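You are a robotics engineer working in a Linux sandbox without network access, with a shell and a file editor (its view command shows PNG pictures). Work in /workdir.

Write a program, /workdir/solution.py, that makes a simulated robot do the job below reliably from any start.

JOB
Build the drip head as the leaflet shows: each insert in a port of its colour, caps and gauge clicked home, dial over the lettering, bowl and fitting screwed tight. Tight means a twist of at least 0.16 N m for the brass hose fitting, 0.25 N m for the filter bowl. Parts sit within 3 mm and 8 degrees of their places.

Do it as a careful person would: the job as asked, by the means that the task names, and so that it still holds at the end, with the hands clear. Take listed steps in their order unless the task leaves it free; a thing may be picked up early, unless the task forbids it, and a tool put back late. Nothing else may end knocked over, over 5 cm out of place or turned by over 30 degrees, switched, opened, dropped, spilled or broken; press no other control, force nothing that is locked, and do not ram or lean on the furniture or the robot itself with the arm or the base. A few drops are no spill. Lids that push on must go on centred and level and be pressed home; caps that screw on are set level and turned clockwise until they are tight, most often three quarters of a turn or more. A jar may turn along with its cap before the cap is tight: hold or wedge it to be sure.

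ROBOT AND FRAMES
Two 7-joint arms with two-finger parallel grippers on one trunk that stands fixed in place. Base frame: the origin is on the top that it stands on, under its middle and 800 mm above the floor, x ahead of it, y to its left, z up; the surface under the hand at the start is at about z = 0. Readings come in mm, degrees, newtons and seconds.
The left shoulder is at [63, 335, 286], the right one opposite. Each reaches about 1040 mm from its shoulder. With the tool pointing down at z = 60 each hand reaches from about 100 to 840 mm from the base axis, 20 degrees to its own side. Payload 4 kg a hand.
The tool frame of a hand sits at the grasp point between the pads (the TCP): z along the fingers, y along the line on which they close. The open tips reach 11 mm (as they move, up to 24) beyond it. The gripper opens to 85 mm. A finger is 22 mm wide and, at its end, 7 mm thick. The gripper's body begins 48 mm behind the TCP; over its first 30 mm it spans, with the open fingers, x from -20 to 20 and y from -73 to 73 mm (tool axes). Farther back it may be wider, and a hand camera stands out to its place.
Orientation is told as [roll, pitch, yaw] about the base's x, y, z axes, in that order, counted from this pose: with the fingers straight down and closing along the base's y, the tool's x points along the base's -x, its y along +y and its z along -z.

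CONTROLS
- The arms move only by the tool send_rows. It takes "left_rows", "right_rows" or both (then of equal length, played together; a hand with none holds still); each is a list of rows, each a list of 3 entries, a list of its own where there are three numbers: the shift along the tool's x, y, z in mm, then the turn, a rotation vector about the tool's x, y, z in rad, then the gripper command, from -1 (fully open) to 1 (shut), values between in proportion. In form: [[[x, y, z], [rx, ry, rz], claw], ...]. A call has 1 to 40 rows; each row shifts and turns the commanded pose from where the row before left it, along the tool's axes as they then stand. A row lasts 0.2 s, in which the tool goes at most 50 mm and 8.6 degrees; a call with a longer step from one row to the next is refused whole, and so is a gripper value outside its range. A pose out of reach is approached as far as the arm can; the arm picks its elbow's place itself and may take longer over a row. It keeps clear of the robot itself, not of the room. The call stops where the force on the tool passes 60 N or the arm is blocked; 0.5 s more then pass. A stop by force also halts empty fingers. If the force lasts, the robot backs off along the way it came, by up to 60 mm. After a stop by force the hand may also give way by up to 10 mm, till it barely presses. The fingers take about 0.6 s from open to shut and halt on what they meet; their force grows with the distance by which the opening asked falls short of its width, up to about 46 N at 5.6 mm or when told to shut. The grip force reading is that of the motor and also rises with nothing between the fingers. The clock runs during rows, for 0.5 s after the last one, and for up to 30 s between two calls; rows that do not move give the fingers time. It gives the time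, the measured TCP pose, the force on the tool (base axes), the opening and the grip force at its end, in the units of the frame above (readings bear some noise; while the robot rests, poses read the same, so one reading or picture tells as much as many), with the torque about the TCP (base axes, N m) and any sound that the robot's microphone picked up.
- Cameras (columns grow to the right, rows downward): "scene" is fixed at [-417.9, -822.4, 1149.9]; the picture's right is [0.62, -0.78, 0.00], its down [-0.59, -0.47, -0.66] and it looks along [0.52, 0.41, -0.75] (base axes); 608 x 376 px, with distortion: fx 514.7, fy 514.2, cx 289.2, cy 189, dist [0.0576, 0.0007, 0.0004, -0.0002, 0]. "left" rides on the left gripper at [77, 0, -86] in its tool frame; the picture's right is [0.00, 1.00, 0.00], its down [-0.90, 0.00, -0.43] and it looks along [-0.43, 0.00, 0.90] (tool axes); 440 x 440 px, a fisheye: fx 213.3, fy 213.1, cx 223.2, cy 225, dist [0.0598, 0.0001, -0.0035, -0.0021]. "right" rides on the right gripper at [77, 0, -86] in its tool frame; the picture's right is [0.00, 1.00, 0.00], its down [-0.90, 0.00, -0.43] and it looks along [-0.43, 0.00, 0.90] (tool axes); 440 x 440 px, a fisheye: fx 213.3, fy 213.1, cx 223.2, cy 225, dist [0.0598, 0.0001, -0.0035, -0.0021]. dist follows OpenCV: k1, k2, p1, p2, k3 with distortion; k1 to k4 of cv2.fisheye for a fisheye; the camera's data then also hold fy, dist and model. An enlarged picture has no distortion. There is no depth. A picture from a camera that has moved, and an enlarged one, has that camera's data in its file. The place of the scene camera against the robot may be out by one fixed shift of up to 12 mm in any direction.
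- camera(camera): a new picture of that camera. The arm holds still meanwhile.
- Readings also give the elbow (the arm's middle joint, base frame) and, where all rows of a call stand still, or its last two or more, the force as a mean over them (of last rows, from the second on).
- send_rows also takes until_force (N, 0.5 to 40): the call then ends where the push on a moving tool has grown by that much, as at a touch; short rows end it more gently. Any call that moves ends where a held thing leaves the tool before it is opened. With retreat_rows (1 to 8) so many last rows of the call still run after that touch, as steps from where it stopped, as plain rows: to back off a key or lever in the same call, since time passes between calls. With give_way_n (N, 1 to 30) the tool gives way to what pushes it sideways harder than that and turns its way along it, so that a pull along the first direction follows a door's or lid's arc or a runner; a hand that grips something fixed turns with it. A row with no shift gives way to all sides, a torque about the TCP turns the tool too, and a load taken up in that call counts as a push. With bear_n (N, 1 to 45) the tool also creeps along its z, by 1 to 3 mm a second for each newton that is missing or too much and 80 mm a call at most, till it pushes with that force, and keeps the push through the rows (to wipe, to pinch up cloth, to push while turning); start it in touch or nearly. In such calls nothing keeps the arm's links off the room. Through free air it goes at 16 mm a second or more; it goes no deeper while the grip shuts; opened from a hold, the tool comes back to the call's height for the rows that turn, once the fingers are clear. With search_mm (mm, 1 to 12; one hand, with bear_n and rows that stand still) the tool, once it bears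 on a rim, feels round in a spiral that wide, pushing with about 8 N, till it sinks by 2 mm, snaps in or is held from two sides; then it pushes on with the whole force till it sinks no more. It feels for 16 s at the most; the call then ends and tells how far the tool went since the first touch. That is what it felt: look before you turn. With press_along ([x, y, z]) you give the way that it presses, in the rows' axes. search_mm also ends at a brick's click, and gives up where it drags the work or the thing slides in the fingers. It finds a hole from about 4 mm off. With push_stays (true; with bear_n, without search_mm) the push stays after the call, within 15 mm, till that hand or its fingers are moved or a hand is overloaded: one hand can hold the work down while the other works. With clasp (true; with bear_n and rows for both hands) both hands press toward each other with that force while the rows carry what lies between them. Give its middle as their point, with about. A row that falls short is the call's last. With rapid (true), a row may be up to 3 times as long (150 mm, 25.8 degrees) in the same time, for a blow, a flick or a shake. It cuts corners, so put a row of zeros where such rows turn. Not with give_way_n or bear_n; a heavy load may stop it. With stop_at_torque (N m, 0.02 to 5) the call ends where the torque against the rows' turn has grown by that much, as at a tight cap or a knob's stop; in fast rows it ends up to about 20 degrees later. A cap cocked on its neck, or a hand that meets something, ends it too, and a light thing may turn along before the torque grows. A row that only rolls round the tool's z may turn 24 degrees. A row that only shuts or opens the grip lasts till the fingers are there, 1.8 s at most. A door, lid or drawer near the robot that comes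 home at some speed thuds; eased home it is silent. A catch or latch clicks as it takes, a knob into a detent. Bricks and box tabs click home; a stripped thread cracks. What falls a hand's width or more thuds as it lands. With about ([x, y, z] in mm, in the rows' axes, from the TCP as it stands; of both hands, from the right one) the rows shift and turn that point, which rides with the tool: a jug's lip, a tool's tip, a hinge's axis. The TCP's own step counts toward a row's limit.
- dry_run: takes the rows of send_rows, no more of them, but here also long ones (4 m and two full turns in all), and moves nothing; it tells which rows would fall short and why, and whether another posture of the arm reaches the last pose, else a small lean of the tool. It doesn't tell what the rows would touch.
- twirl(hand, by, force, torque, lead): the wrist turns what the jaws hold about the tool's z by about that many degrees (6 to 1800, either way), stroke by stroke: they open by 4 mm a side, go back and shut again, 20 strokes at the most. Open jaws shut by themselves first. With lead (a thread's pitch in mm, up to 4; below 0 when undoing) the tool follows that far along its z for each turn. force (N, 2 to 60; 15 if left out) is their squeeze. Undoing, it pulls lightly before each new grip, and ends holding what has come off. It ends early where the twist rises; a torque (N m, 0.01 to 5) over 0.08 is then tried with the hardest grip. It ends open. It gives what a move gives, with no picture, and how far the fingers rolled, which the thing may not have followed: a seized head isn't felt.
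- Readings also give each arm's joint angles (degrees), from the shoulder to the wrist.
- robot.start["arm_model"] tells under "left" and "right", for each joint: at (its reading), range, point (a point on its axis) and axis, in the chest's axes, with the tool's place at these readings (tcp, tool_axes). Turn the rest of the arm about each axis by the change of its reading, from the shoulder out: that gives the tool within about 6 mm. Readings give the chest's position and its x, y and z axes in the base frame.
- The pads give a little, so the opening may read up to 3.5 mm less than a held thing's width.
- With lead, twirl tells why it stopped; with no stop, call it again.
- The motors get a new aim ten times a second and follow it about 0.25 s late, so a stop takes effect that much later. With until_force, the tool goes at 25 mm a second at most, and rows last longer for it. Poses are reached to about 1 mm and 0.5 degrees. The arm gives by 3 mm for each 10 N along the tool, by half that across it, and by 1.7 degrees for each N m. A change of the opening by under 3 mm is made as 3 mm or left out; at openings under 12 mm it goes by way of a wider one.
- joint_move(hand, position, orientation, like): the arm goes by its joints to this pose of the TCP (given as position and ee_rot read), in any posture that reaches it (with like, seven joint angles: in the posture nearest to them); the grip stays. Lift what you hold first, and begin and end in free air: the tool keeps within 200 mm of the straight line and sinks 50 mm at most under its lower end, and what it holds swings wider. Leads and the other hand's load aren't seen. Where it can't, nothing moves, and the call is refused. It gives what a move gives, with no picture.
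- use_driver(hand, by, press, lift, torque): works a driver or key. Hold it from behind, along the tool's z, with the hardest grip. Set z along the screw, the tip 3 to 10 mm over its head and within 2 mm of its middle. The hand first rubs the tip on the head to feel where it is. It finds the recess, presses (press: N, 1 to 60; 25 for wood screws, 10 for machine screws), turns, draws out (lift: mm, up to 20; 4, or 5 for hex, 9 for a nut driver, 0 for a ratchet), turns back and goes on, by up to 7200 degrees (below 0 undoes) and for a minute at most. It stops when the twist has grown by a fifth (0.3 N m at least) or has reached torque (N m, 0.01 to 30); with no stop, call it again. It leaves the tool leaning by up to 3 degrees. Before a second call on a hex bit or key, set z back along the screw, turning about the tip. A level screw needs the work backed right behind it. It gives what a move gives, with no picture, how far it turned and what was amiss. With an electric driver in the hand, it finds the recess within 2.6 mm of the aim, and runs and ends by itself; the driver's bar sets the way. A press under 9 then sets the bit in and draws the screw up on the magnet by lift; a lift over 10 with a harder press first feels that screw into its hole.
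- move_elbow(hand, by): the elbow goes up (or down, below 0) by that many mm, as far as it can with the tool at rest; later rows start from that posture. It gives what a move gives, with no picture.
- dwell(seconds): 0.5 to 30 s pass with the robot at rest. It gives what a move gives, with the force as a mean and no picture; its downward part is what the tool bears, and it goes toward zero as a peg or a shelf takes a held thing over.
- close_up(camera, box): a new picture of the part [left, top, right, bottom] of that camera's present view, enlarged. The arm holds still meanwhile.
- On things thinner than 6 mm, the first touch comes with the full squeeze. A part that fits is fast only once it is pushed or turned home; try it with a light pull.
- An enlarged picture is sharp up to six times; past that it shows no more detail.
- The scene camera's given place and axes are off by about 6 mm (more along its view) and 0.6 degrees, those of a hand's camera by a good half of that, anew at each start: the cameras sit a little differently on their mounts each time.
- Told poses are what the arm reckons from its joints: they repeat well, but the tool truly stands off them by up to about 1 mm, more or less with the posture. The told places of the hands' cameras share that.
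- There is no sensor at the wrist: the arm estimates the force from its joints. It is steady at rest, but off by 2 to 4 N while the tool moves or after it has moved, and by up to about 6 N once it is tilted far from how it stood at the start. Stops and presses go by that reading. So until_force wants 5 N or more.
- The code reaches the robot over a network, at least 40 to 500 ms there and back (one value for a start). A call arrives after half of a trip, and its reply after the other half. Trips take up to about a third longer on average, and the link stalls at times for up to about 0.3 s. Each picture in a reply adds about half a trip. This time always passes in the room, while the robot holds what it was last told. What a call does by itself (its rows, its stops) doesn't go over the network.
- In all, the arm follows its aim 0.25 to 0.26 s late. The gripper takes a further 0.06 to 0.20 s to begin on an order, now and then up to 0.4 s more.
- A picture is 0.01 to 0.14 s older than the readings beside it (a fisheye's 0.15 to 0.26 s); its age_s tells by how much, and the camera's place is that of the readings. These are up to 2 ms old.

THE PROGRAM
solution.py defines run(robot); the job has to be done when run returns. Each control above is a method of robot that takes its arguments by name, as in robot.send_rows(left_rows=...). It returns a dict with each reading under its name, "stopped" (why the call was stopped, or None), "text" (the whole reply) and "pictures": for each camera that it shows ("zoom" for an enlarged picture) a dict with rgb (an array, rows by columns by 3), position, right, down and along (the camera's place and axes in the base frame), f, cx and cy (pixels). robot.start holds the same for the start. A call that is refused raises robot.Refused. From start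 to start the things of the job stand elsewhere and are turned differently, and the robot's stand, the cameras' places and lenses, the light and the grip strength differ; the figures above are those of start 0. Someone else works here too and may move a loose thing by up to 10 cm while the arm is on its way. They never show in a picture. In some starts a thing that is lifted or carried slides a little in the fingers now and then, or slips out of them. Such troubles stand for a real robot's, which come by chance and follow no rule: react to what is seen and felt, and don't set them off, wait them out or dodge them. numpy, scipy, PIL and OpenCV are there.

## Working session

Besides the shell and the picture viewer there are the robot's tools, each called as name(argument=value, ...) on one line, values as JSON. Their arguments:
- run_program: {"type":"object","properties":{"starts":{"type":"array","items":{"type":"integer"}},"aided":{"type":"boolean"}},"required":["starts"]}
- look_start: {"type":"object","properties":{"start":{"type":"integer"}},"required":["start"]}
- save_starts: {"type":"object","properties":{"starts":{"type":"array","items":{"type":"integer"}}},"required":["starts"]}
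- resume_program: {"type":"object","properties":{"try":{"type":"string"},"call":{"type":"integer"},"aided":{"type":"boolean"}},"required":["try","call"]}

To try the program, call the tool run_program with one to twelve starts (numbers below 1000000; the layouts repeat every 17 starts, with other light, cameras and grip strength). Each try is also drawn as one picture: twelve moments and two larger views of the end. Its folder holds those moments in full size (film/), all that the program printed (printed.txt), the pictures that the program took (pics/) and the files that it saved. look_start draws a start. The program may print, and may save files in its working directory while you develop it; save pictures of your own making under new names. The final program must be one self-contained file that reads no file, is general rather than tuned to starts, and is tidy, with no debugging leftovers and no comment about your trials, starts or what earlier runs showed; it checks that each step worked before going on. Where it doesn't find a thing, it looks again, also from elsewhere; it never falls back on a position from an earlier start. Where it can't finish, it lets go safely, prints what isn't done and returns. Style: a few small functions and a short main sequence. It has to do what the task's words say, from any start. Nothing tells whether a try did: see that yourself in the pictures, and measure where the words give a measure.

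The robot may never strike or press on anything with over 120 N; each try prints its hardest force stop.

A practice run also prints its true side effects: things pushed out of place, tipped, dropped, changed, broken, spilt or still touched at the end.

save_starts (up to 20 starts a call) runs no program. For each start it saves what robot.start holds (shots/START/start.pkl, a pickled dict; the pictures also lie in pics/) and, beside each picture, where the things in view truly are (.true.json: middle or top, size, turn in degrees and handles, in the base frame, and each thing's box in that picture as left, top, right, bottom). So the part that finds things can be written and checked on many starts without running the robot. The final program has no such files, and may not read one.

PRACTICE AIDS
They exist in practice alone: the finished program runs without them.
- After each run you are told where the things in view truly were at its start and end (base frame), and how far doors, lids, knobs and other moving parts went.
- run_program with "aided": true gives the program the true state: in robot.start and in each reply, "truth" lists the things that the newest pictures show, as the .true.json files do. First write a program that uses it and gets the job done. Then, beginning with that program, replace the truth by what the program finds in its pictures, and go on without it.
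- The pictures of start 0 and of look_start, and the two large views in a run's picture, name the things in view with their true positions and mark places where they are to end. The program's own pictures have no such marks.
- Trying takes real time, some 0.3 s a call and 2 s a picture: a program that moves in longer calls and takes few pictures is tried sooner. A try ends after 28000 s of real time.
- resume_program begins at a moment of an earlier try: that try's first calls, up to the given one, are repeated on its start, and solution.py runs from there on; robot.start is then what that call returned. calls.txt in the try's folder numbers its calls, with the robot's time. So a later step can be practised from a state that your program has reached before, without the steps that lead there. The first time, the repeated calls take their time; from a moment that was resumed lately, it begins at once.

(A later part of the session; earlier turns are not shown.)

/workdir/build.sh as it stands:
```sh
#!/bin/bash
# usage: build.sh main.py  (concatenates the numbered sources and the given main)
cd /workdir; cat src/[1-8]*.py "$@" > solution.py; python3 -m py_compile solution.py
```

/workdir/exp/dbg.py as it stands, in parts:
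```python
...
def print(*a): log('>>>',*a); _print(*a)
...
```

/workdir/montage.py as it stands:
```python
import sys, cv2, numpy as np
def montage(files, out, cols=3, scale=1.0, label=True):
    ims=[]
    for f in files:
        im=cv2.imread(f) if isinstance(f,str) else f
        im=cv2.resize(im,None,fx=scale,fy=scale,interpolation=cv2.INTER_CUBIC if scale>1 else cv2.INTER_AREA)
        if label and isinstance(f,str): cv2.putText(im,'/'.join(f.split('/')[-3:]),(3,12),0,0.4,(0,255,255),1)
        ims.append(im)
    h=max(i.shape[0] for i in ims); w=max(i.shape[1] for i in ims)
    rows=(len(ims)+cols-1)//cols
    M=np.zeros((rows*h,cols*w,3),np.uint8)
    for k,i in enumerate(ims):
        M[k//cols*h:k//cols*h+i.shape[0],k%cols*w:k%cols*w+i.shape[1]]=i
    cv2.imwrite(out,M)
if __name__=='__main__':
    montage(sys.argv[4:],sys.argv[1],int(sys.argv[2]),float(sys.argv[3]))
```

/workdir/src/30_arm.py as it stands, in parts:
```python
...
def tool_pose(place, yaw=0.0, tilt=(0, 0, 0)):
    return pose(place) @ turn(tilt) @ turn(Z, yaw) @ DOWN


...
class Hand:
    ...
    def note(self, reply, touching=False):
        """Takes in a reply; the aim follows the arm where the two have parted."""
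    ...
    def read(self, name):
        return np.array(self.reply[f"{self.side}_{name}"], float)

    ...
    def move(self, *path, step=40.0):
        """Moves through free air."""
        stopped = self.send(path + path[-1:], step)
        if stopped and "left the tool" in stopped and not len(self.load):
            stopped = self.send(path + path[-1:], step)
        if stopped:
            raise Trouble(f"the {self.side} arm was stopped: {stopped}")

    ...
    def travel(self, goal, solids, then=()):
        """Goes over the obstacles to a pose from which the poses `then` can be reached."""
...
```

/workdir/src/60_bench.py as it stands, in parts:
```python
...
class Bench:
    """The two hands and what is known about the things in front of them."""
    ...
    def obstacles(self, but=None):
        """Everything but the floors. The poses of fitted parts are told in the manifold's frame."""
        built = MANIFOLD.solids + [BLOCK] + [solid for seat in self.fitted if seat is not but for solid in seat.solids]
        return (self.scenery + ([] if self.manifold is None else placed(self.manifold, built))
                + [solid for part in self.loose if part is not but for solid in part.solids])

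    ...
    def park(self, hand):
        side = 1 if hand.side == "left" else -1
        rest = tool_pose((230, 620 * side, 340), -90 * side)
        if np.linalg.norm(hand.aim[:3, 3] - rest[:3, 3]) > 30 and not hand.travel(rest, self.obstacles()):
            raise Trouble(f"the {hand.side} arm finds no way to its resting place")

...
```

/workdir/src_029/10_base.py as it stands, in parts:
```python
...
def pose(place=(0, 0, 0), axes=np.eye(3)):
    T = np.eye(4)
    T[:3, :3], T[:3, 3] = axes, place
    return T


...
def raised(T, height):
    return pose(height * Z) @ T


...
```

```bash
cd /workdir && cat src/70_work.py src/80_main.py exp/dbg.py; cat t11.py ed.py sh.py t8.py
```

```text
# ---------------------------------------------------------------- moving parts

# The heights of a part's foot: clear of its seat, where it is let go, at rest, and home.
DEPTHS = {SEAL: (88.5, 88.5, 67.6, 49), STRAINER: (63.5, 55, 49, 49), FITTING: (77, 55, 55, 49),
          SCREEN: (84.4, 67.6, 67.6, 67.6), BOWL: (117.6, 60.2, 60.2, 54.5), CAP: (77, 50, 50, 49),
          GAUGE: (65.4, 50, 50, 48.3), **dict.fromkeys(INSERTS.values(), (63.2, 55, 49, 49))}


class Seat(Part):
    """A part in its place on the manifold, in the manifold's frame."""

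    def __init__(self, kind, place):
        self.place, self.examined = place, False
        self.clear, self.release, self.rest, self.home = DEPTHS[kind]
        super().__init__(kind, self.at(self.rest))

    def at(self, height):
        return pose(self.place + height * Z)


def inspect(bench, hand, part):
    """Looks at a part from close by and corrects its pose; tells how far out that was."""
    view = hand.look(part.corners(22))
    screens = nearby(bench.screens(part), np.linspace(part.centre, view.camera[:3, 3], 8), 60)
    seen = fit_either_way(part.kind, part.pose, [view], screens, 8, 0.1)
    if seen.score < 0.4:
        raise Trouble(f"the {part.kind.name} is not where it was seen")
    error = np.linalg.norm(seen.corners(0) - part.corners(0), axis=1).max()
    part.pose, part.score = seen.pose, seen.score
    return error


def reach_for(bench, part, moves):
    """Brings an open hand over a part, for the best of the moves that an arm can make."""
    tried = []
    for move in moves:
        hand, tool = move.hand, part.pose @ move.hold.tool
        if len(tried) < 12 and not any(h is hand and np.allclose(T[:3, :3], tool[:3, :3], atol=0.2) for h, T in tried):
            tried.append((hand, tool))
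            hand.asked = move.hold.width + 2 * move.hold.room
            if bench.travel(hand, tool @ pose(-HOVER * Z), [tool, raised(tool, 60)]):
                return move
    raise Trouble(f"neither hand gets at the {part.kind.name}")


def approach(bench, part, seat):
    """Chooses a move, and chooses again as long as a close look finds the part otherwise than thought."""
    for allowed in (3, 4, 6, 8):
        move = reach_for(bench, part, plan(bench, part, seat))
        if inspect(bench, move.hand, part) < allowed:
            return move
    raise Trouble(f"the {part.kind.name} does not keep its place")


def take(move, part):
    """Grips a part and lifts it; notes how it lies in the hand."""
    hand, hold = move.hand, move.hold
    tool = part.pose @ hold.tool
    hand.failures.append(tool)
    hand.settle(tool @ pose(-45 * Z))
    hand.feel(45 * tool[:3, 2])
    miss = carry(np.linalg.inv(tool), hand.pose[:3, 3][None])[0]
    if abs(miss[2]) > 4.5 or abs(hand.grip(hold.width - 6) - hold.width) > 4:
        let_go(move)
        raise Trouble(f"the fingers did not close on the {part.kind.name}")
    move.source, move.grasp = hand.aim, np.linalg.inv(hold.tool @ pose(miss * (1, 0, 1)))
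    hand.load = Part(part.kind, move.grasp).corners(0)
    hand.move(raised(hand.aim, 20), raised(hand.aim, 50), step=15)


def let_go(move):
    hand = move.hand
    hand.load = np.zeros((0, 3))
    hand.grip(move.hold.width + 2 * move.hold.room)
    hand.move(hand.aim @ pose(-20 * Z), hand.aim @ pose(-HOVER * Z), step=15)


def bring(bench, move, part, height):
    """Carries the held part to a place over the best goal that the arm can reach."""
    for goal in move.goals[:20]:
        tool = goal @ move.hold.tool
        if bench.travel(move.hand, raised(tool, height), [tool, tool @ pose(-HOVER * Z)], part):
            return goal
    raise Trouble(f"the {move.hand.side} arm cannot bring the {part.kind.name} where it has to go")


def check_grasp(move, part, also=np.zeros((0, 3))):
    """Looks at the held part, which may have slid, and at some points near it."""
    hand = move.hand
    held = Part(part.kind, hand.pose @ move.grasp)
    view = hand.look(np.vstack([held.corners(12), also]))
    if abs(hand.read("opening") - move.hold.width) > 4:
        raise Trouble(f"the {part.kind.name} is no longer held as it was")
    if part.kind is not SEAL:
        seen = fit_held(part.kind, held.pose, view, [])
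        if seen.score > 0.3:
            move.grasp = np.linalg.inv(hand.pose) @ seen.pose
    return view


def put_down(bench, move, part):
    """Sets the held part down on the bench."""
    hand = move.hand
    goal = bring(bench, move, part, 30)
    check_grasp(move, part)
    hand.settle(raised(goal @ np.linalg.inv(move.grasp), 8))
    hand.feel(-16 * Z, 6)
    part.pose = pose((hand.pose @ move.grasp - goal)[:3, 3] * (1, 1, 0)) @ goal
    part.moves += 1
    let_go(move)


def insert(bench, move, part, seat):
    """Lowers the held part into its seat and lets go of it."""
    hand, clear = move.hand, seat.clear - seat.release
    goal = np.linalg.inv(bench.manifold) @ bring(bench, move, part, clear + 14)
    for attempt in range(3):
        view = check_grasp(move, part, carry(bench.manifold, seat.place + lattice((-28, 28), (-28, 28), [55])))
        if not bench.refit([view], seat.place, Part(part.kind, hand.pose @ move.grasp).solids) and not seat.examined:
            raise Trouble(f"the {part.kind.name}'s seat is not where it was")
        tool = bench.manifold @ goal @ np.linalg.inv(move.grasp)
        hand.settle(raised(tool, clear + 4 * (clear > 0)))
        if part.kind is SEAL:
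            return let_go(move)
        hand.feel(-(clear + 9) * Z, 6)
        if hand.pose[2, 3] - tool[2, 3] > 4 and attempt:
            hand.send([hand.aim] * 3, bear_n=8, search_mm=4, press_along=(-hand.aim[2, :3]).tolist())
        if hand.pose[2, 3] - tool[2, 3] < 4:
            return let_go(move)
        hand.move(raised(tool, clear + 14), step=10)
    raise Trouble(f"the {part.kind.name} does not go into its seat")


def is_seated(bench, seat, views):
    """Whether the views show a part in the seat."""
    screens = nearby(bench.screens(seat), carry(bench.manifold, [seat.place + 90 * Z]), 100)
    return any(likeness(seat.kind, bench.manifold @ seat.at(height), views, screens) > 0.35
               for height in np.arange(seat.rest, seat.home - 1, -2.8))


def advance(bench, seat):
    """Brings a part to its seat, or to a place on the bench if it has to be turned or freed first."""
    part = bench.part = bench.choose(seat.kind)
    move = bench.move = approach(bench, part, seat)
    take(move, part)
    if move.purpose == "seat":
        insert(bench, move, part, seat)
        part.pose = bench.manifold @ seat.pose
        if not is_seated(bench, seat, [move.hand.look(part.corners(25))]):
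            raise Trouble(f"the {seat.kind.name} is not to be seen in its seat")
        bench.loose.remove(part)
        bench.fitted.append(seat)
    else:
        put_down(bench, move, part)
    move.hand.failures.pop()
    bench.part = bench.move = None


def put_back(bench):
    """Sets down a part that is still held, where it was taken from if the arm gets there."""
    move, part = bench.move, bench.part
    if move and len(move.hand.load):
        hand = move.hand
        if hand.grip(hand.asked) > hand.asked + 2.5:
            hand.send([raised(hand.aim, 25)], step=10)
            bench.travel(hand, raised(move.source, 30), but=part)
            hand.feel(-hand.pose[2, 3] * Z)
        part.pose = hand.pose @ move.grasp
        let_go(move)


def recover(bench, seat):
    """After trouble: frees the hands, and looks at the seat and for the part in question."""
    put_back(bench)
    lift_off(bench.hands[1])
    if seat in bench.fitted:
        bench.fitted.remove(seat)
    views = bench.examine(seat.place)
    seat.examined, part, bench.part, bench.move = True, bench.part, None, None
    if is_seated(bench, seat, views):
        bench.fitted.append(seat)
    if part in bench.loose:
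        bench.loose.remove(part)
        bench.doubted.append(part)
        if bench.missing(part.kind):
            bench.search(part.centre)


# ---------------------------------------------------------------- making parts fast

def stand_over(bench, hands, seat, tools, opening, avoid=()):
    """Brings a hand over the easiest of some tool poses, which are told in the manifold's frame."""
    poses = bench.manifold @ np.array(tools)
    risks = risk(raised(poses, 8), opening, 2, bench.obstacles(seat) + [*avoid], bench.floors).clip(0, 20)
    options = [(cost + 2 * (np.linalg.norm((hand.aim - T)[:3, 3]) > 200) + np.linalg.norm((hand.aim - T)[:3, :3]) / 5,
                hand, T, tool) for hand in hands for cost, T, tool in zip(effort(hand, poses) + risks, poses, tools)]
    for cost, hand, T, tool in sorted(options, key=lambda option: option[0])[:30]:
        hand.asked = opening
        if cost < np.inf and bench.travel(hand, raised(T, 45), [raised(T, -3)]):
            place = tool[:3, 3] * (1, 1, 0)
            view = hand.look(carry(bench.manifold, place + lattice((-45, 45), (-45, 45), (DECK, tool[2, 3]))))
            if not bench.refit([view], place) and not seat.examined:
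                raise Trouble(f"the {seat.kind.name}'s seat is not where it was")
            return hand, bench.manifold @ tool
    raise Trouble(f"no hand gets to the {seat.kind.name}")


def press(bench, seat, shoulder, opening):
    """Presses a part home with the finger tips, on its face that lies at the height `shoulder`."""
    tools = [tool_pose(seat.place + (seat.home + shoulder) * Z, yaw) @ turn(Y, lean)
             @ pose((-8 * np.sign(lean), 0, -tip_reach(opening))) for yaw in HEADINGS for lean in (0, -8, 8)]
    hand, tool = stand_over(bench, bench.hands, seat, tools, opening)
    hand.settle(raised(tool, seat.rest - seat.home + 6))
    unloaded = hand.read("force")
    for _ in range(20):
        force = hand.read("force") - unloaded
        if hand.clicked or force[2] > 49 or hand.pose[2, 3] < tool[2, 3] - 4:
            break
        hand.send([pose(force * (0.1, 0.1, 0) - (5 if force[2] < 42 else 3) * Z) @ hand.aim], touching=True)
    short = hand.pose[2, 3] - tool[2, 3]
    hand.move(raised(tool, 10), raised(tool, 50), step=10)
    if not (abs(short) < 2 if seat.kind is SEAL else any(each.clicked for each in bench.hands)):
        raise Trouble(f"the {seat.kind.name} has not gone home")


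def press_gauge(bench, seat):
    """Presses the gauge home, provided that its dial faces the lettering."""
    views = bench.examine(seat.place)
    seen = fit_resting(GAUGE, bench.manifold @ seat.pose, views, bench.screens(seat), 2)
    if angle(seen.pose[:3, 0], bench.manifold[:3, 0]) > 4:
        bench.fitted.remove(seat)
        bench.loose.append(seen)
    else:
        press(bench, seat, GAUGE.height, 0)


def hold_down(bench, hand, seat):
    """Has a hand bear on the manifold between its farthest ports, leaning away from the seat."""
    tools = [tool_pose(PORTS[[0, 1, 3, 4]].mean(0) + (DECK + 3) * Z, yaw, (x, y, 0)) @ pose(-tip_reach(0) * Z)
             for yaw in HEADINGS for x in (15, 25) for y in (-10, 0, 10, 20)]
    swept = placed(bench.manifold, [rod(seat.place + 150 * Z, seat.place + 500 * Z, 130)])
    hand, tool = stand_over(bench, [hand], seat, tools, 0, swept)
    hand.settle(raised(tool, 8))
    hand.bearing = True
    if not hand.feel(-20 * Z):
        raise Trouble("the manifold is not to be felt")
    hand.send([hand.aim] * 6, bear_n=20, push_stays=True, press_along=(-hand.aim[2, :3]).tolist())


def lift_off(hand):
    if hand.bearing:
        hand.bearing = False
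        hand.send([raised(hand.aim, 25), raised(hand.aim, 70)], step=10)


def screw(bench, seat, depth, torque):
    """Turns a part clockwise till it is tight, while the other hand holds the manifold down."""
    opening = 2 * seat.kind.radius + 12
    hold_down(bench, bench.hands[1], seat)
    tools = [tool_pose(seat.place + (seat.rest + depth + tip_reach(opening)) * Z, yaw) for yaw in HEADINGS]
    hand, tool = stand_over(bench, bench.hands[:1], seat, tools, opening)
    hand.settle(raised(tool, 30))
    hand.feel(-30 * Z)
    for _ in range(4):
        reply = hand.note(hand.robot.twirl(hand=hand.side, by=720, force=30, torque=torque, lead=3))
        hand.aim, tight = hand.pose, "rose to the torque" in reply["text"]
        if tight:
            break
    hand.move(raised(hand.aim, 20), raised(hand.aim, 70), step=15)
    lift_off(bench.hands[1])
    if not tight:
        raise Trouble(f"the {seat.kind.name} has not become tight")


def fit(bench, kind, place, fasten=None, *how):
    """Fits one part and makes it fast; after trouble it takes stock and tries again."""
    seat, troubled = Seat(kind, place), False
    for hand in bench.hands:
        hand.clicked = False
    for _ in range(14):
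        try:
            if troubled:
                recover(bench, seat)
            troubled = False
            if seat not in bench.fitted:
                advance(bench, seat)
            if fasten and seat in bench.fitted:
                fasten(bench, seat, *how)
            if seat in bench.fitted:
                seat.pose = seat.at(seat.home)
                return
        except (Trouble, bench.hands[0].robot.Refused) as trouble:
            print(f"Trying again: {trouble}.")
            troubled = True
    raise Trouble(f"the {kind.name} could not be fitted")


def run(robot):
    bench = Bench(robot)
    try:
        bench.find_manifold()
        poses = [bench.calibrate(hand) for hand in bench.hands[::-1]]
        bench.lay_out(poses[0])
        colours = port_colours(bench.manifold, bench.survey())
        fit(bench, SEAL, BOSS, press, 6, 42)
        fit(bench, STRAINER, INLET)
        fit(bench, FITTING, INLET, screw, 14, 0.26)
        fit(bench, SCREEN, BOSS)
        fit(bench, BOWL, BOSS, screw, 40, 0.38)
        for port, colour in zip(PORTS, colours):
            fit(bench, INSERTS[colour], port)
        for port in PORTS:
            fit(bench, CAP, port, press, 33, 13)
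        fit(bench, GAUGE, SOCKET, press_gauge)
    except Trouble as trouble:
        print(f"Not done: {trouble}.")
    for hand in bench.hands:
        bench.park(hand)


# ---- development tracing
import pickle, time, sys
np.set_printoptions(suppress=True, precision=1, linewidth=200)
NAMES={'red flow insert':'red insert','green flow insert':'green insert','blue flow insert':'blue insert','inlet strainer':'strainer','orange seal':'seal','filter screen':'screen','barbed cap':'cap','brass hose fitting':'fitting','filter bowl':'bowl','pressure gauge':'gauge'}
G=dict(n=0,calls=0,pics=0,t0=time.time(),truth=[],clock=0,views=[])
def log(*a):
    with open('log.txt','a') as f: _print(f"[{G['calls']} {G['clock']:.0f}s {time.time()-G['t0']:.0f}r]",*a,file=f)
import builtins
_print=builtins.print
def print(*a): log('>>>',*a); _print(*a)
class Pk(pickle.Pickler):
    def persistent_id(s,o): return ('k',o.name) if isinstance(o,Kind) else ('r',0) if isinstance(o,Spy) else ('c',o.__name__) if isinstance(o,type) and o.__name__ in ('Bench','Hand','Part','Seat') else None
class Un(pickle.Unpickler):
    def persistent_load(s,p): return [k for k in KINDS if k.name==p[1]][0] if p[0]=='k' else G['robot'] if p[0]=='r' else globals()[p[1]]
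def save(b): Pk(open(f"state{G.get('step',0):02d}.pkl",'wb')).dump((G['calls'],G.get('step',0),G['colours'],b.__dict__))
def terr(kind,T):
    c=carry(T,[kind.height/2*Z])[0]
    L=[(np.linalg.norm(c-t['centre']),t) for t in G['truth'] if NAMES.get(t['name'])==kind.name]
    if not L: return ''
    d,t=min(L,key=lambda x:x[0]); return f"err {c-t['centre']} tilt {t.get('tilt')}"
def shot(tag,view,items,scr=[]):
    im=view.rgb[:,:,::-1].astype(np.uint8).copy()
    for shape,T,col in items:
        for u in view.pixels(view.trace(shape,T,2.0,scr)[0]): cv2.circle(im,(int(round(u[0])),int(round(u[1]))),0,col,-1)
    G['n']+=1; cv2.putText(im,f"{G['n']} {tag}",(3,14),0,0.5,(0,255,255),1); cv2.imwrite(f"d{G['n']:03d}.jpg",im,[1,92]); return f"#{G['n']}"
def tl(T): return f"t{angle(T[:3,2],-Z):.0f}{'u' if T[2,0]>0.05 else 'd' if T[2,0]<-0.05 else ''}y{tilt_and_yaw(T)[1]:.0f}"
def wrap(owner,name):
    def deco(f):
        orig=getattr(owner,name) if owner else globals()[name]
        g=lambda *a,**k: f(orig,*a,**k)
        setattr(owner,name,g) if owner else globals().__setitem__(name,g)
    return deco
class Spy:
    def __init__(s,r): s.r=r; s.start=r.start; s.Refused=r.Refused; G['truth']=r.start.get('truth',[])
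    def __getattr__(s,n):
        def f(**k):
            r=getattr(s.r,n)(**k); G['calls']+=1
            G['truth']=r.get('truth') or G['truth']; G['clock']=r.get('clock',G['clock'])
            if n=='twirl' or 'bear_n' in k: log('   ',n,r['stopped'],{a:b for a,b in r.items() if not a.startswith(('left','right','chest','clock','text','pictures','truth','stopped'))},[r[x] for x in r if x.endswith('_position') and (k.get('hand','?') in x or x[:-9]+'_rows' in k)],r['right_force'])
            elif r.get('heard') or r.get('stopped') and 'changed by' not in r['stopped']: log('    !',r.get('heard'),r.get('stopped'))
            if n=='dry_run' and 'fall short' in r['text']: G['dry']=G.get('dry',0)+1; G['why']=r['text']
            return r
        return f
@wrap(Hand,'look')
def _(o,h,p):
    G['view']=o(h,p); return G['view']
@wrap(Bench,'detect')
def _(o,b,views,*a):
    old=list(b.loose); o(b,views,*a)
    for p in b.loose:
        if p not in old: log('  found',p.kind.name,p.centre,'|' if p.stands else '_',f'{p.score:.2f}',terr(p.kind,p.pose))
    if len(views)<=4:
        for v in views: shot('search',v,[(p.kind.shape,p.pose,(0,0,255)) for p in b.loose])
@wrap(None,'reach_for')
def _(o,b,part,moves):
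    G['dry']=0
    try: m=o(b,part,moves)
    except Trouble: log('  noway',len(moves),G['dry'],G.get('why','')[:300]); raise
    log(f"{part.kind.name} {part.centre} {m.purpose} {m.hand.side} cost {m.cost:.1f} (#{moves.index(m)}, dry {G['dry']}) {tl(part.pose@m.hold.tool)} > {tl(m.goals[0]@m.hold.tool)} w{m.hold.width} r{m.hold.room}"); return m
@wrap(None,'fit_either_way')
def _(o,*a):
    G['seen']=o(*a); return G['seen']
@wrap(None,'inspect')
def _(o,b,h,part):
    old=part.pose; e=-1
    try: e=o(b,h,part); return e
    finally: log(f"  inspect {G['seen'].score:.2f} moved {e:.1f}",terr(part.kind,G['seen'].pose),shot('inspect',G['view'],[(part.kind.shape,G['seen'].pose,(0,0,255))]))
@wrap(None,'fit_held')
def _(o,kind,T,view,scr):
    p=o(kind,T,view,scr); h=view.hand.pose; c=[kind.middle*Z]
    log(f"  held {p.score:.2f} slid {(carry(p.pose,c)-carry(T,c))[0]@h[:3,:3]} rot {rotvec(p.pose@np.linalg.inv(T))@h[:3,:3]} op {view.hand.read('opening')}",terr(kind,p.pose),shot('held',view,[(kind.shape,p.pose,(0,0,255))])); return p
@wrap(Bench,'refit')
def _(o,b,views,place,*a,**k):
    old=b.manifold; sc=[]; om=match
    globals()['match']=lambda *a:(sc.append(om(*a)),G.__setitem__('sh',a))[0] or sc[-1]
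    try: r=o(b,views,place,*a,**k)
    finally: globals()['match']=om
    log(f"  refit {r} {np.round(np.array(sc)*100)} by {(carry(b.manifold,[place])-carry(old,[place]))[0][:2]} at {carry(b.manifold,[place])[0][:2]} yaw {rotvec(b.manifold)[2]:.2f}",views and shot('refit',views[-1],[(G['sh'][0],b.manifold,(0,255,255))],G['sh'][3])); return r
@wrap(Hand,'feel')
def _(o,h,shift,*a):
    p=h.pose[:3,3]; r=o(h,shift,*a); log(f"  feel {r} went {(h.pose[:3,3]-p)@unit(shift):.1f}/{np.linalg.norm(shift):.0f} side {h.pose[:3,3]-p-unit(shift)*((h.pose[:3,3]-p)@unit(shift))} F {h.read('force')}"); return r
@wrap(None,'is_seated')
def _(o,b,seat,views):
    sc=[]; ol=likeness
    globals()['likeness']=lambda *a:(sc.append(ol(*a)),sc[-1])[1]
    r=o(b,seat,views); globals()['likeness']=ol
    T=b.manifold@seat.pose; log('  seated',r,len(views),np.round(np.array(sc)*100),terr(seat.kind,T),shot('seated',views[0],[(seat.kind.shape,T,(0,0,255))])); return r
@wrap(None,'press')
def _(o,b,seat,*a):
    tr=[]; os=Hand.send
    def send(h,*a,**k):
        r=os(h,*a,**k)
        if k.get('touching'): tr.append(f"{h.pose[2,3]-tip_reach(h.asked):.1f}:{h.read('force')[2]:.0f}"); G['F']=h.read('force'); G['tl']=h.side+tl(h.pose)
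        return r
    Hand.send=send
    try: r=o(b,seat,*a)
    finally: Hand.send=os; log('  press',G.get('tl'),' '.join(tr),G.get('F'),terr(seat.kind,b.manifold@pose(seat.place+seat.home*Z)))
    pass
@wrap(None,'screw')
def _(o,b,seat,*a):
    r=o(b,seat,*a); log('  screw',r,terr(seat.kind,b.manifold@pose(seat.place+seat.home*Z))); return r
@wrap(None,'stand_over')
def _(o,b,hands,seat,*a):
    G['dry']=0; h,T=o(b,hands,seat,*a); log('  over',seat.kind.name,h.side,tl(T),'dry',G['dry']); return h,T
@wrap(None,'port_colours')
def _(o,*a):
    if not RESUME: G['colours']=o(*a); log(G['colours'])
    return G['colours']
@wrap(None,'fit')
def _(o,b,kind,place,*a):
    if G.get('step',0)==0 and not RESUME: save(b); log('SAVED 0')
    G['step']=G.get('step',0)+1
    if G['step']>G.get('skip',0) and (not ONLY or G['step'] in ONLY):
        o(b,kind,place,*a); save(b); log('DONE',G['step'],kind.name)
@wrap(None,'run')
def _(o,robot):
    G['robot']=Spy(robot)
    if RESUME:
        G['calls'],G['skip'],G['colours'],d=Un(open(RESUME,'rb')).load(); survey=Bench.survey
        Bench.__init__=lambda b,r: b.__dict__.update(d)
        Bench.find_manifold=Bench.calibrate=Bench.lay_out=lambda *a: None
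        Bench.survey=lambda b: survey(b) if G.get('step') else None
    try: o(G['robot'])
    finally: log('end')
from offl import *
globals().update(lib())
K={k.name:k for k in KINDS}; ims=[]
def stripes(v,arcs):
    tone=sample(v.tone,v.pixels(arcs)).mean((0,2))
    return np.abs(tone-ndimage.median_filter(tone,9)).mean()
def mk(rings,prof): return Kind("bowl",1,(183,.25),37,turned(prof,rings))
k=mk([(21.5,0),(26,71)],[(26.6,0),(26.6,66),(26,71),(19,74.3),(10,76.5),(2,77.2)])
def ribs(T,v):
    eye=carry(np.linalg.inv(T),[v.camera[:3,3]])[0]
    a=np.arctan2(eye[1],eye[0])+np.linspace(-1,1,110)
    r=[]
    for zs in (range(54,62),range(12,20)):
        arcs=carry(T,np.array([np.stack([26.6*np.cos(a),26.6*np.sin(a),z+0*a],-1) for z in zs]))
        if not v.shows(arcs).all(): return None
        r.append(stripes(v,arcs))
    return np.round(np.array(r)*100,1)
def ticks(T,v):
    f=T[:3,0]@unit(v.camera[:3,3]-carry(T,[49*Z])[0]); face=T@pose(49*Z)@turn(Y,np.copysign(90,f))
    arcs=carry(face,np.array([circle(r,10,r/30)[0] for r in (14,15,16,17)]))
    if not v.shows(arcs).all() or abs(f)<.2: return None
    return f'{f:.2f}:{100*stripes(v,arcs):.1f}'
for s in range(11):
    d,H,V,M=calibrated(s,View)
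    F=[Part(K[n],T,sc) for n,T,sc in pickle.load(open(f'found{s}.pkl','rb'))]
    for p in F:
      near=[v for v in V if v.shows(p.centre)]
      if p.kind is BOWL and not p.stands:
        a=fit_resting(k,p.pose,near,[],5); b=fit_resting(k,nudge(pose(a.centre),180*np.eye(6)[5])@a.pose,near,[],5)
        print(s,'bowl',f'{a.score:.2f}/{b.score:.2f}',[ribs(a.pose,v) for v in near],[ribs(b.pose,v) for v in near])
      if p.kind is GAUGE:
        a=fit_resting(GAUGE,p.pose,near,[],5); print(s,'gauge',a.stands,[ticks(a.pose,v) for v in V if v.shows(a.centre)])
def sub(f,a,b):
    f=[x for x in __import__('glob').glob('/workdir/src/*')+__import__('glob').glob('/workdir/exp/*') if f in x][0]
    s=open(f).read(); assert s.count(a)==1,(f,a,s.count(a)); open(f,'w').write(s.replace(a,b))
import sys,glob
from montage import montage
d=glob.glob(f'/workdir/runs/{sys.argv[1]}*')[0]
fs=[f'{d}/d{int(n):03d}.jpg' for n in sys.argv[2:]]
montage(fs,'/workdir/v/a.png',min(3,len(fs)) if len(fs)!=4 else 2,1.0,False)
import sys,time,pickle
from offl import *
g=lib(); globals().update(g)
class Un(pickle.Unpickler):
    def persistent_load(s,p): return [k for k in KINDS if k.name==p[1]][0] if p[0]=='k' else None if p[0]=='r' else globals()[p[1]]
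def load(f):
    c,step,col,d=Un(open(f,'rb')).load(); b=Bench.__new__(Bench); d.pop('floors',None); b.__dict__.update(d); return b
def tl(T): return f"t{angle(T[:3,2],-Z):.0f}{'u' if T[2,0]>0.05 else 'd' if T[2,0]<-0.05 else ''}y{tilt_and_yaw(T)[1]:.0f}"
def show(b,p,seat,n=1):
    t=time.time(); ms=plan(b,p,seat)
    print(p.kind.name,p.centre.round(),'|' if p.stands else '_',len(ms),f'{time.time()-t:.1f}s',[f"{m.purpose} {m.hand.side} {m.cost:.1f} hold{m.hold.cost:.1f} {tl(p.pose@m.hold.tool)}>{tl(m.goals[0]@m.hold.tool)} {m.goals[0][:2,3].round()}" for m in ms[:n]])
if __name__=='__main__':
    b=load('runs/029_start9/state01.pkl'); b.scenery=TRUNK+b.scenery[len(TRUNK):]
    p=[p for p in b.loose if p.kind is STRAINER][0]
    show(b,p,Seat(STRAINER,INLET))
    p.pose=pose((53,20,0))@STRAINER.lying(110); show(b,p,Seat(STRAINER,INLET),2)
    for p in b.loose:
        if p.kind in (CAP,*INSERTS.values()): show(b,p,Seat(p.kind,PORTS[1]))
```

```bash
cd /workdir && ls runs | tail -8; cat runs/031_start9/log.txt | cut -c1-220 | tail -60; head -c 1200 runs/031_start9/calls.txt
```

```text
026_start9
027_start9
028_start0
029_start0
029_start9
030_start0
031_start0
031_start9
[257 556s 584r]   inspect 0.56 moved 94.6  #29
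[261 572s 598r] bowl [285.8 426.5  26.6] stand left cost 10.1 (#0, dry 0) t49uy88 > t40dy-165 w53.2 r7
[262 572s 599r]   inspect 0.54 moved 96.2  #30
[266 588s 611r] bowl [283.  428.7  26.7] stand right cost 11.2 (#0, dry 0) t27uy-99 > t60dy105 w53.2 r7
[267 588s 612r]   inspect 0.64 moved 96.9  #31
[271 604s 625r] bowl [285.8 429.9  26.7] stand left cost 9.6 (#0, dry 0) t40uy85 > t50dy-90 w53.2 r7
[272 604s 625r]   inspect 0.50 moved 98.5  #32
[272 604s 625r] >>> Trying again: the bowl does not keep its place.
[287 637s 653r]   refit True [87. 88. 84. 85. 87. 88. 84. 85.] by [0.2 0.1] at [297.4 186.7] yaw -0.32 #33
[287 637s 653r]   seated False 4 [4. 4. 7.] err [  59.4 -256.4   67. ] tilt 90 #34
[301 666s 678r]   found bowl [287.4 431.4  26.6] _ 0.56 
[305 687s 695r] fitting [230.9 454.2  16.7] stand right cost 14.0 (#0, dry 0) t42dy130 > t50uy-30 w33.4 r7
[306 687s 696r]   inspect 0.61 moved 89.8 err [-14.6  20.7  -0.4] tilt 90 #39
[310 703s 709r] fitting [230.8 453.   16.6] stand left cost 8.7 (#0, dry 0) t40uy125 > t50dy-90 w33.4 r7
[311 703s 710r]   inspect 0.68 moved 90.2 err [-0.1 -0.5 -0.4] tilt 90 #40
[315 720s 725r] fitting [230.5 453.1  16.6] stand right cost 14.0 (#0, dry 0) t42dy131 > t50uy-30 w33.4 r7
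[316 720s 725r]   inspect 0.62 moved 91.4 err [-15.   21.9  -0.4] tilt 90 #41
[320 736s 738r] fitting [230.3 454.2  16.6] stand left cost 8.6 (#0, dry 0) t40uy124 > t50dy-90 w33.4 r7
[321 736s 739r]   inspect 0.69 moved 91.8 err [ 0.1 -0.8 -0.4] tilt 90 #42
[321 736s 739r] >>> Trying again: the fitting does not keep its place.
[336 770s 767r]   refit True [84. 87. 84. 85. 85. 86. 85. 84.] by [-0.2 -0.1] at [297.2 186.6] yaw -0.37 #43
[336 770s 767r]   seated False 4 [4. 4. 6.] err [  59.2 -256.4   67. ] tilt 90 #44
[350 799s 792r]   found fitting [230.9 454.1  16.7] _ 0.46 err [ 0.3  0.4 -0.2] tilt 90
[352 806s 798r] bowl [287.4 431.4  26.6] stand left cost 9.9 (#0, dry 0) t44uy87 > t50dy-90 w53.2 r7
[353 806s 798r]   inspect 0.41 moved 4.3  #49
[355 810s 803r] bowl [284.3 430.9  26.6] stand left cost 10.6 (#0, dry 0) t37uy84 > t60dy-75 w53.2 r7
[356 810s 804r]   inspect 0.58 moved 6.8  #50
[358 816s 809r] bowl [283.8 428.2  26.7] stand left cost 11.2 (#0, dry 0) t51uy87 > t50dy-150 w53.2 r7
[359 816s 810r]   inspect 0.61 moved 2.2  #51
[363 823s 817r]   feel False went 44.8/45 side [ 0.1 -0.1  0.1] F [0.  1.2 0.1]
[368 834s 836r]   held 0.28 slid [0.6 0.2 1.8] rot [-0.  -1.1 -0.1] op 53.8  #52
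[372 840s 843r]   feel True went 2.6/16 side [ 0.1 -0.2  0. ] F [-0.3  0.3  1.2]
[376 852s 855r] fitting [230.9 454.1  16.7] stand left cost 8.6 (#0, dry 0) t50uy-55 > t40dy105 w33.4 r7
[377 852s 856r]   inspect 0.70 moved 1.0 err [-0.2  1.  -0.3] tilt 90 #53
[379 857s 861r]   feel False went 43.7/45 side [-0.5  0.   0.4] F [-0.4  2.2  2.7]
[384 869s 879r]   held 0.72 slid [-0.6 -0.2 -0.5] rot [-0.  -0.7  0.1] op 33.5 err [-0.1  0.   0.4] tilt 0 #54
[387 874s 886r]   feel True went 8.3/16 side [ 0.5 -0.4  0. ] F [0.1 2.7 2.7]
[391 883s 895r] fitting [310.8 475.   16. ] seat left cost 1.0 (#0, dry 0) t0y-135 > t0y90 w33.4 r7
[392 883s 895r]   inspect 0.68 moved 0.4 err [-0.6 -0.  -0.1] tilt 0 #55
[396 890s 901r]   feel False went 45.1/45 side [-0.3  0.1  0. ] F [-0.2  3.   1.7]
[401 900s 917r]   held 0.63 slid [-0.4  0.2 -0.3] rot [ 0.1 -0.2  0. ] op 33.1 err [-0.6 -0.4  0.8] tilt 1 #56
[401 900s 917r]   refit True [74. 72.] by [-0.2 -0.1] at [297.  186.5] yaw -0.37 #57
[405 907s 927r]   feel True went 26.4/31 side [0.  0.3 0. ] F [0.4 1.2 1.3]
[408 911s 931r]   seated True 1 [67.] err [ 0.  -0.6 -0. ] tilt 0 #58
[413 923s 943r]   refit True [64. 85.] by [ 2.3 -0.4] at [297.6 -88.9] yaw -0.16 #59
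[413 923s 943r]   over fitting right t15dy90 dry 0
[417 929s 950r]   feel True went 8.4/20 side [ 0.  -0.3  0. ] F [-1.4 -2.   3.6]
[418 931s 955r]     send_rows None {} [[296.7, -88.8, 74.9]] [-2.5, -4.5, 19.4]
[421 936s 969r]   refit True [81. 81.] by [-0.9  1.3] at [297.4 187.4] yaw 0.02 #60
[421 936s 969r]   over fitting left t0y-90 dry 0
[424 942s 983r]   feel False went 29.6/30 side [-0.1  0.3  0. ] F [-1.5  1.5  1.3]
[425 993s 1136r]     twirl None {'fingers rolled': 720.0, 'strokes': 5} [[297.2, 187.1, 87.3]] [-2.7, -3.8, 19.5]
[426 1026s 1254r]     twirl the twist at the wrist rose to the torque asked for {'fingers rolled': 322.0, 'strokes': 4} [[297.3, 186.6, 85.3]] [-2.6, -3.6, 19.3]
[428 1030s 1264r]   screw None err [ 0.4  0.3 -0. ] tilt 0
[428 1030s 1264r] DONE 3 fitting
[663 1042s 1391r]   noway 72 232 right hand would fall short: row 4, 5, 6, 7, 8, 9, 10, 11, 12 (row 4: joint 1 at its end (1 is at the shoulder); short by 40.0 mm and 51.0 degrees; another posture of the arm reaches the 
[663 1042s 1391r] >>> Trying again: neither hand gets at the screen.
[734 1127s 1426r]   refit True [91. 91.] by [-0.2 -0.4] at [297.2 117. ] yaw -0.05 #61
[734 1127s 1426r]   seated False 1 [5.] err [  17.2 -166.    54.6] tilt 0 #62
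[833 1199s 1506r] end
1 1.2 s send_rows
2 2.4 s send_rows
3 2.7 s dry_run
4 11.4 s send_rows
5 12.8 s send_rows
6 13.1 s dry_run
7 21.9 s send_rows
8 23.2 s send_rows
9 23.5 s close_up
10 23.9 s close_up
11 24.3 s dry_run
12 27.3 s send_rows
13 27.6 s close_up
14 28.0 s close_up
15 28.4 s dry_run
16 31.4 s send_rows
17 31.6 s close_up
18 32.0 s close_up
19 33.1 s dry_run
20 41.9 s send_rows
21 43.2 s send_rows
22 43.5 s close_up
23 43.9 s dry_run
24 48.5 s send_rows
25 48.8 s close_up
26 49.1 s dry_run
27 53.7 s send_rows
28 54.0 s close_up
29 54.4 s dry_run
30 59.0 s send_rows
31 59.2 s close_up
32 59.6 s dry_run
33 64.2 s send_rows
34 64.5 s close_up
35 64.9 s dry_run
36 69.5 s send_rows
37 69.7 s close_up
38 72.2 s dry_run
39 80.0 s send_rows
40 80.3 s dry_run
41 86.0 s send_rows
42 86.3 s close_up
43 86.7 s dry_run
44 91.3 s send_rows
45 91.5 s close_up
46 92.0 s dry_run
47 96.5 s send_rows
48 96.8 s close_up
49 97.2 s dry_run
50 101.8 s send_rows
51 102.1 s close_up
52 102.5 s dry_run
53 107.0 s send_rows
54 107.3 s close_up
55 107.7 s dry_run
56 112.3 s send_rows
57 112.5 s close_up
58 115.9 s send_rows
59 116.9 s send_rows
60 117.1 s dry_run
61 122.9 s send_rows
62 123.2 s dry_run
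63 129.2 s send
```

```bash
cd /workdir && cat > exp/post.py <<'EOF'

np.set_printoptions(suppress=True, precision=0, linewidth=200)
def run(robot):
    b=Bench(robot)
    for hand in b.hands: hand.move(raised(hand.aim, 360 - hand.aim[2, 3]))
    for hand in b.hands: b.park(hand)
    h=b.hands[1]
    def J(tag): print(tag,h.read('joint angles'),h.read('elbow'),h.reply['clock'])
    def jm(p,like,yaw=90):
        try:
            r=robot.joint_move(hand='right',position=list(p),orientation=[0,0,yaw],like=like); h.note(r); h.aim=h.pose; J(f"jm {r['stopped']} {h.pose[:3,3]}")
        except robot.Refused as e: print('refused',str(e)[:300])
    J('park')
    for k,y in enumerate((-100,-200,-300,-400,-500,-600)):
        h.travel(tool_pose((250+70*(k%2),y+77,330),90),b.obstacles()); J(f'y{y}')
    h.travel(tool_pose((230,-620,340),90),b.obstacles()); J('park')
    jm((260,-676,340),[-60,13,0,87,0,80,-30])
    # provoke: close circle round the shoulder
    for p in ((230,-450,340),(200,-330,340),(230,-150,340),(300,-100,340),(230,-330,340),(260,-676,340)):
        h.move(tool_pose(p,90)); J(str(p))
    jm((260,-676,340),[-60,13,0,87,0,80,-30])
    jm((260,-676,340),[120,-13,175,87,0,80,-30])
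    jm((260,-676,340),[-60,13,0,87,0,80,-30])
    jm((260,-676,340),[159,-27,112,87,0,80,-30])
    jm((260,-676,340),[-60,13,0,87,0,80,-30])
EOF
./build.sh exp/post.py
```

```text
(no output)
```

run_program(starts=[9], aided=true)

```text
start 9: the program ran to its end; ended at 97 s after 34 calls; force stops 0; side effects: none; picture: runs/032_start9/film.png
truly, at the start (base frame, mm): red flow insert middle [177.0, -331.0, 14.0], turned 179.0 degrees; green flow insert middle [209.0, -111.0, 27.0], turned 97.0 degrees; blue flow insert middle [372.0, -146.0, 27.0], turned 158.0 degrees; blue flow insert middle [287.0, -227.0, 27.0], turned 122.0 degrees; red flow insert middle [259.0, -327.0, 7.0], turned 96.0 degrees; green flow insert middle [227.0, -42.0, 27.0], turned 107.0 degrees; inlet strainer middle [240.0, 383.0, 27.0], turned 175.0 degrees; orange seal middle [298.0, 345.0, 24.0], turned -90.0 degrees; filter screen middle [280.0, 283.0, 38.0], turned 11.0 degrees; barbed cap middle [288.0, -169.0, 27.0], turned 39.0 degrees; barbed cap middle [203.0, 128.0, 27.0], turned -43.0 degrees; barbed cap middle [106.0, 215.0, 14.0], turned 149.0 degrees; barbed cap middle [148.0, -289.0, 14.0], turned -109.0 degrees; barbed cap middle [476.0, -364.0, 14.0], turned -23.0 degrees; barbed cap middle [173.0, -236.0, 15.0], turned -116.0 degrees; brass hose fitting middle [238.0, 443.0, 17.0], turned 35.0 degrees
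truly, at the end (base frame, mm): red flow insert middle [177.0, -331.0, 14.0], turned 179.0 degrees; green flow insert middle [209.0, -111.0, 27.0], turned 97.0 degrees; blue flow insert middle [372.0, -146.0, 27.0], turned 158.0 degrees; blue flow insert middle [287.0, -227.0, 27.0], turned 122.0 degrees; red flow insert middle [259.0, -327.0, 7.0], turned 96.0 degrees; green flow insert middle [227.0, -42.0, 27.0], turned 107.0 degrees; inlet strainer middle [240.0, 383.0, 27.0], turned 175.0 degrees; orange seal middle [298.0, 345.0, 24.0], turned -90.0 degrees; filter screen middle [280.0, 283.0, 38.0], turned 11.0 degrees; barbed cap middle [288.0, -169.0, 27.0], turned 39.0 degrees; barbed cap middle [203.0, 128.0, 27.0], turned -43.0 degrees; barbed cap middle [106.0, 215.0, 14.0], turned 149.0 degrees; barbed cap middle [148.0, -289.0, 14.0], turned -109.0 degrees; barbed cap middle [476.0, -364.0, 14.0], turned -23.0 degrees; barbed cap middle [173.0, -236.0, 15.0], turned -116.0 degrees; brass hose fitting middle [238.0, 443.0, 17.0], turned 35.0 degrees
park [-93.   6. -37.  96.   3.  80. -34.] [  51. -367.  705.] 23.4
y-100 [-68. -43. -72.  93. -41. 100. -96.] [-58. -63. 589.] 28.8
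y-200 [-80. -35. -74.  97. -34.  93. -82.] [  8. -86. 625.] 32.0
y-300 [-63. -32. -49. 112. -24.  91. -72.] [ -50. -130.  639.] 35.3
y-400 [-77. -15. -60. 107. -13.  81. -70.] [  27. -223.  692.] 38.5
y-500 [-74. -16. -33. 113.  -9.  81. -46.] [  21. -213.  688.] 41.8
y-600 [-72.   4. -38.  99.   3.  78. -56.] [  62. -358.  706.] 45.0
park [-84.   5. -26.  96.   2.  80. -33.] [  58. -364.  705.] 48.2
jm None [ 260. -676.  340.] [-59.  12.   2.  87.  -0.  81. -29.] [ 101. -408.  697.] 50.6
(230, -450, 340) [-48. -14.  -9. 112.  -2.  82. -50.] [ -15. -256.  693.] 52.8
(200, -330, 340) [-46. -28. -21. 117. -10.  89. -63.] [ -83. -190.  656.] 54.6
(230, -150, 340) [-54. -33. -55. 107. -27.  94. -88.] [ -84. -143.  634.] 56.5
(300, -100, 340) [-74. -32. -76.  96. -31.  93. -91.] [ -13. -113.  639.] 58.1
(230, -330, 340) [-55. -25. -29. 115. -12.  88. -61.] [ -48. -186.  666.] 60.5
(260, -676, 340) [-66.  13.  -7.  86.   2.  81. -32.] [  92. -415.  697.] 63.2
jm None [ 260. -676.  340.] [-59.  12.   2.  86.  -0.  82. -30.] [ 101. -409.  697.] 64.6
jm None [ 260. -676.  340.] [103. -12. 163.  87.   4.  81. -31.] [  97. -412.  697.] 72.7
jm None [ 260. -676.  340.] [-57.  12.   4.  87.  -1.  81. -29.] [ 104. -407.  697.] 80.8
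jm None [ 260. -676.  340.] [102. -12. 161.  87.   4.  81. -31.] [  95. -412.  697.] 88.9
jm None [ 260. -676.  341.] [-58.  12.   3.  87.  -0.  81. -29.] [ 102. -407.  697.] 97.0
```

```bash
cd /workdir && cat runs/031_start0/log.txt | cut -c1-200 | tail -22; head -50 runs/031_start9/log.txt | cut -c1-200 | tail -28; cat offl.py
```

```text
[101 153s 189r]   found red insert [ 212.9 -478.6   27. ] | 0.73 err [-0.1  1.4 -0. ] tilt 0
[101 153s 189r]   found fitting [179.4 209.8  16.7] _ 0.71 err [-0.  -0.1 -0.2] tilt 90
[101 153s 189r]   found screen [202.9 -17.1  38. ] | 0.74 err [-0.1  0.9  0. ] tilt 0
[101 153s 189r]   found gauge [362.8  67.4  62. ] | 0.72 
[101 153s 189r]   found cap [ 204.7 -241.7   29.5] | 0.65 err [-0.3  1.3 -0.5] tilt 0
[101 153s 189r]   found cap [ 158.4 -463.1   14. ] _ 0.65 err [ 0.   0.8 -0.9] tilt 87
[101 153s 189r]   found cap [ 257.  -377.8   27. ] _ 0.64 err [-0.5  1.4  0. ] tilt 90
[101 153s 189r]   found cap [ 133.8 -514.6   14. ] _ 0.64 err [-0.3  1.3  0. ] tilt 90
[101 153s 189r]   found cap [ 177.7 -567.8   14. ] _ 0.59 err [0.5 1.2 0. ] tilt 90
[101 153s 189r]   found cap [ 101.6 -424.4   13.9] _ 0.55 err [ 0.   1.4 -0. ] tilt 90
[101 153s 189r]   found strainer [243.7  92.8  27. ] | 0.76 err [-0.3 -0.2 -0. ] tilt 0
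[101 153s 189r] ['green', 'red', 'blue', 'blue', 'green', 'red']
[101 153s 189r] SAVED 0
[104 194s 217r] seal [298.5 144.8  24. ] seat left cost 1.8 (#0, dry 0) t0y0 > t0y45 w26 r19
[105 194s 218r]   inspect 0.86 moved 0.5 err [ 0.2 -0.6  0. ] tilt 0 #1
[107 198s 222r]   feel False went 45.4/45 side [ 0.4 -0.2  0. ] F [ 0.2 -3.4  1.5]
[112 205s 235r]   refit True [78. 78.] by [-0.1 -1.4] at [298.  -83.8] yaw -0.01 #2
[116 210s 243r]   seated False 1 [22. 14. 17. 19. 19. 21. 20.] err [-2.   2.2  5.6] tilt 18 #3
[116 210s 243r] >>> Trying again: the seal is not to be seen in its seat.
[128 233s 266r]   refit True [67. 50. 58. 57. 68. 49. 57. 56.] by [0.2 0.3] at [298.2 -83.4] yaw 0.03 #4
[128 233s 266r]   seated False 4 [28. 26. 26. 29. 28. 29. 29.] err [-1.8  2.6  5.6] tilt 18 #5
[208 325s 373r] end
[110 218s 237r]   feel False went 45.1/45 side [ 0.3 -0.   0. ] F [-1.2 -0.1  2.2]
[115 227s 254r]   refit True [77. 76.] by [-0.9  0.4] at [297.4 116.9] yaw -0.20 #2
[120 234s 264r]   seated True 1 [55.] err [ 0.4 -0.1  4.6] tilt 7 #3
[123 238s 268r]   refit True [57. 53.] by [-0.1  0.3] at [306.8 111.7] yaw -0.07 #4
[123 238s 268r]   over seal right t8uy-30 dry 0
[138 255s 305r]     ! None stopped in row 6 (right hand): the held thing left the tool; the commanded pose is now the measured one
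[139 257s 307r]   press rightt8uy-30 73.4:2 69.5:5 66.7:7 62.2:8 57.4:9 55.2:13 55.0:20 54.7:30 54.7:39 54.1:48 53.9:53 [-7.  -9.2 52.7] err [ 0.3  0.1 -0. ] tilt 0
[139 257s 307r] DONE 1 seal
[141 264s 314r] strainer [239.4 382.8  27. ] seat right cost 2.7 (#0, dry 0) t10uy-120 > t10uy105 w16 r7
[142 264s 315r]   inspect 0.91 moved 0.3 err [-0.2 -0.3 -0. ] tilt 0 #5
[144 269s 319r]   feel False went 44.6/45 side [ 0.  -0.4 -0.1] F [-1.6 -1.   1.1]
[149 279s 334r]   held 0.79 slid [0.  0.3 1.3] rot [-0.2  0.  -0. ] op 16.0 err [-0.2  0.6 -1.9] tilt 0 #6
[149 279s 334r]   refit True [70. 72.] by [-0.1 -0.7] at [297.3 186.5] yaw -0.07 #7
[153 285s 343r]   feel False went 18.4/18 side [0.3 0.  0. ] F [ 0.1 -0.1  0.7]
[156 289s 348r]   seated True 1 [82.] err [-0.7 -0.5 -0. ] tilt 0 #8
[156 289s 348r] DONE 2 strainer
[158 294s 354r] fitting [230.8 453.7  16.7] stand right cost 13.7 (#0, dry 0) t42dy131 > t50uy-30 w33.4 r7
[159 294s 355r]   inspect 0.61 moved 91.1 err [-15.2  21.4  -0.4] tilt 90 #9
[163 311s 369r] fitting [230.1 453.7  16.7] stand left cost 8.7 (#0, dry 0) t40uy124 > t50dy-90 w33.4 r7
[164 311s 370r]   inspect 0.68 moved 91.0 err [ 0.1 -0.4 -0.3] tilt 90 #10
[168 327s 384r] fitting [230.6 453.2  16.6] stand right cost 13.2 (#0, dry 0) t42dy131 > t50uy-30 w33.4 r7
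[169 327s 385r]   inspect 0.56 moved 91.0 err [-15.   21.4  -0.4] tilt 90 #11
[173 343s 398r] fitting [230.3 453.7  16.6] stand left cost 8.8 (#0, dry 0) t40uy124 > t50dy-90 w33.4 r7
[174 343s 399r]   inspect 0.68 moved 91.3 err [ 0.2 -0.7 -0.4] tilt 90 #12
[174 343s 399r] >>> Trying again: the fitting does not keep its place.
[189 377s 428r]   refit True [87. 89. 87. 85. 87. 88. 87. 85.] by [-0.2  0.3] at [297.1 186.7] yaw -0.29 #13
[189 377s 428r]   seated False 4 [5. 5. 7.] err [  59.1 -256.3   67. ] tilt 90 #14
[203 406s 454r]   found fitting [230.8 454.1  16.7] _ 0.54 err [ 0.2  0.4 -0.3] tilt 90
import pickle,glob,sys,numpy as np,cv2,types
from montage import montage
def lib():
    g={}
    exec(compile(''.join(open(f).read() for f in sorted(glob.glob('/workdir/src/[1-8]*.py'))),'lib','exec'),g)
    return g
def data(s):
    return pickle.load(open(sorted(glob.glob(f'/workdir/runs/*_start{s}/data.pkl'))[-1],'rb'))
class FakeHand:
    def __init__(s,side): s.side=side; s.mount=np.eye(4)
    def read(s,n): return s.opening
def views(d,View):
    H={s:FakeHand(s) for s in ('left','right')}; out=[]
    for v in d['views']:
        h=H[v['side']]; h.pose=v['pose']; h.opening=v['opening']
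        w=View(v['pic'],h); w.tag=v['tag']; w.tool=v['pose']; w.truth=v['truth']; out.append(w)
    return H,out
def draw(view,items,scale=1,img=None):
    im=cv2.resize(view.rgb[:,:,::-1].astype(np.uint8),None,fx=scale,fy=scale,interpolation=cv2.INTER_CUBIC) if img is None else img
    for shape,T,col in items:
        p,n=view.trace(shape,T,2.0/scale,[])
        for u in view.pixels(p): cv2.circle(im,(int(round((u[0]+.5)*scale-.5)),int(round((u[1]+.5)*scale-.5))),0,col,-1)
    return im
def calibrated(s,View):
    d=data(s); H,V=views(d,View)
    if 'mounts' in d: m,M=d['mounts'],d['M']
    else: m,M=pickle.load(open('/workdir/calib.pkl','rb'))[s]
    for k in H: H[k].mount=m[k]
    return d,H,[v for v in V if v.tag=='survey'],M
```

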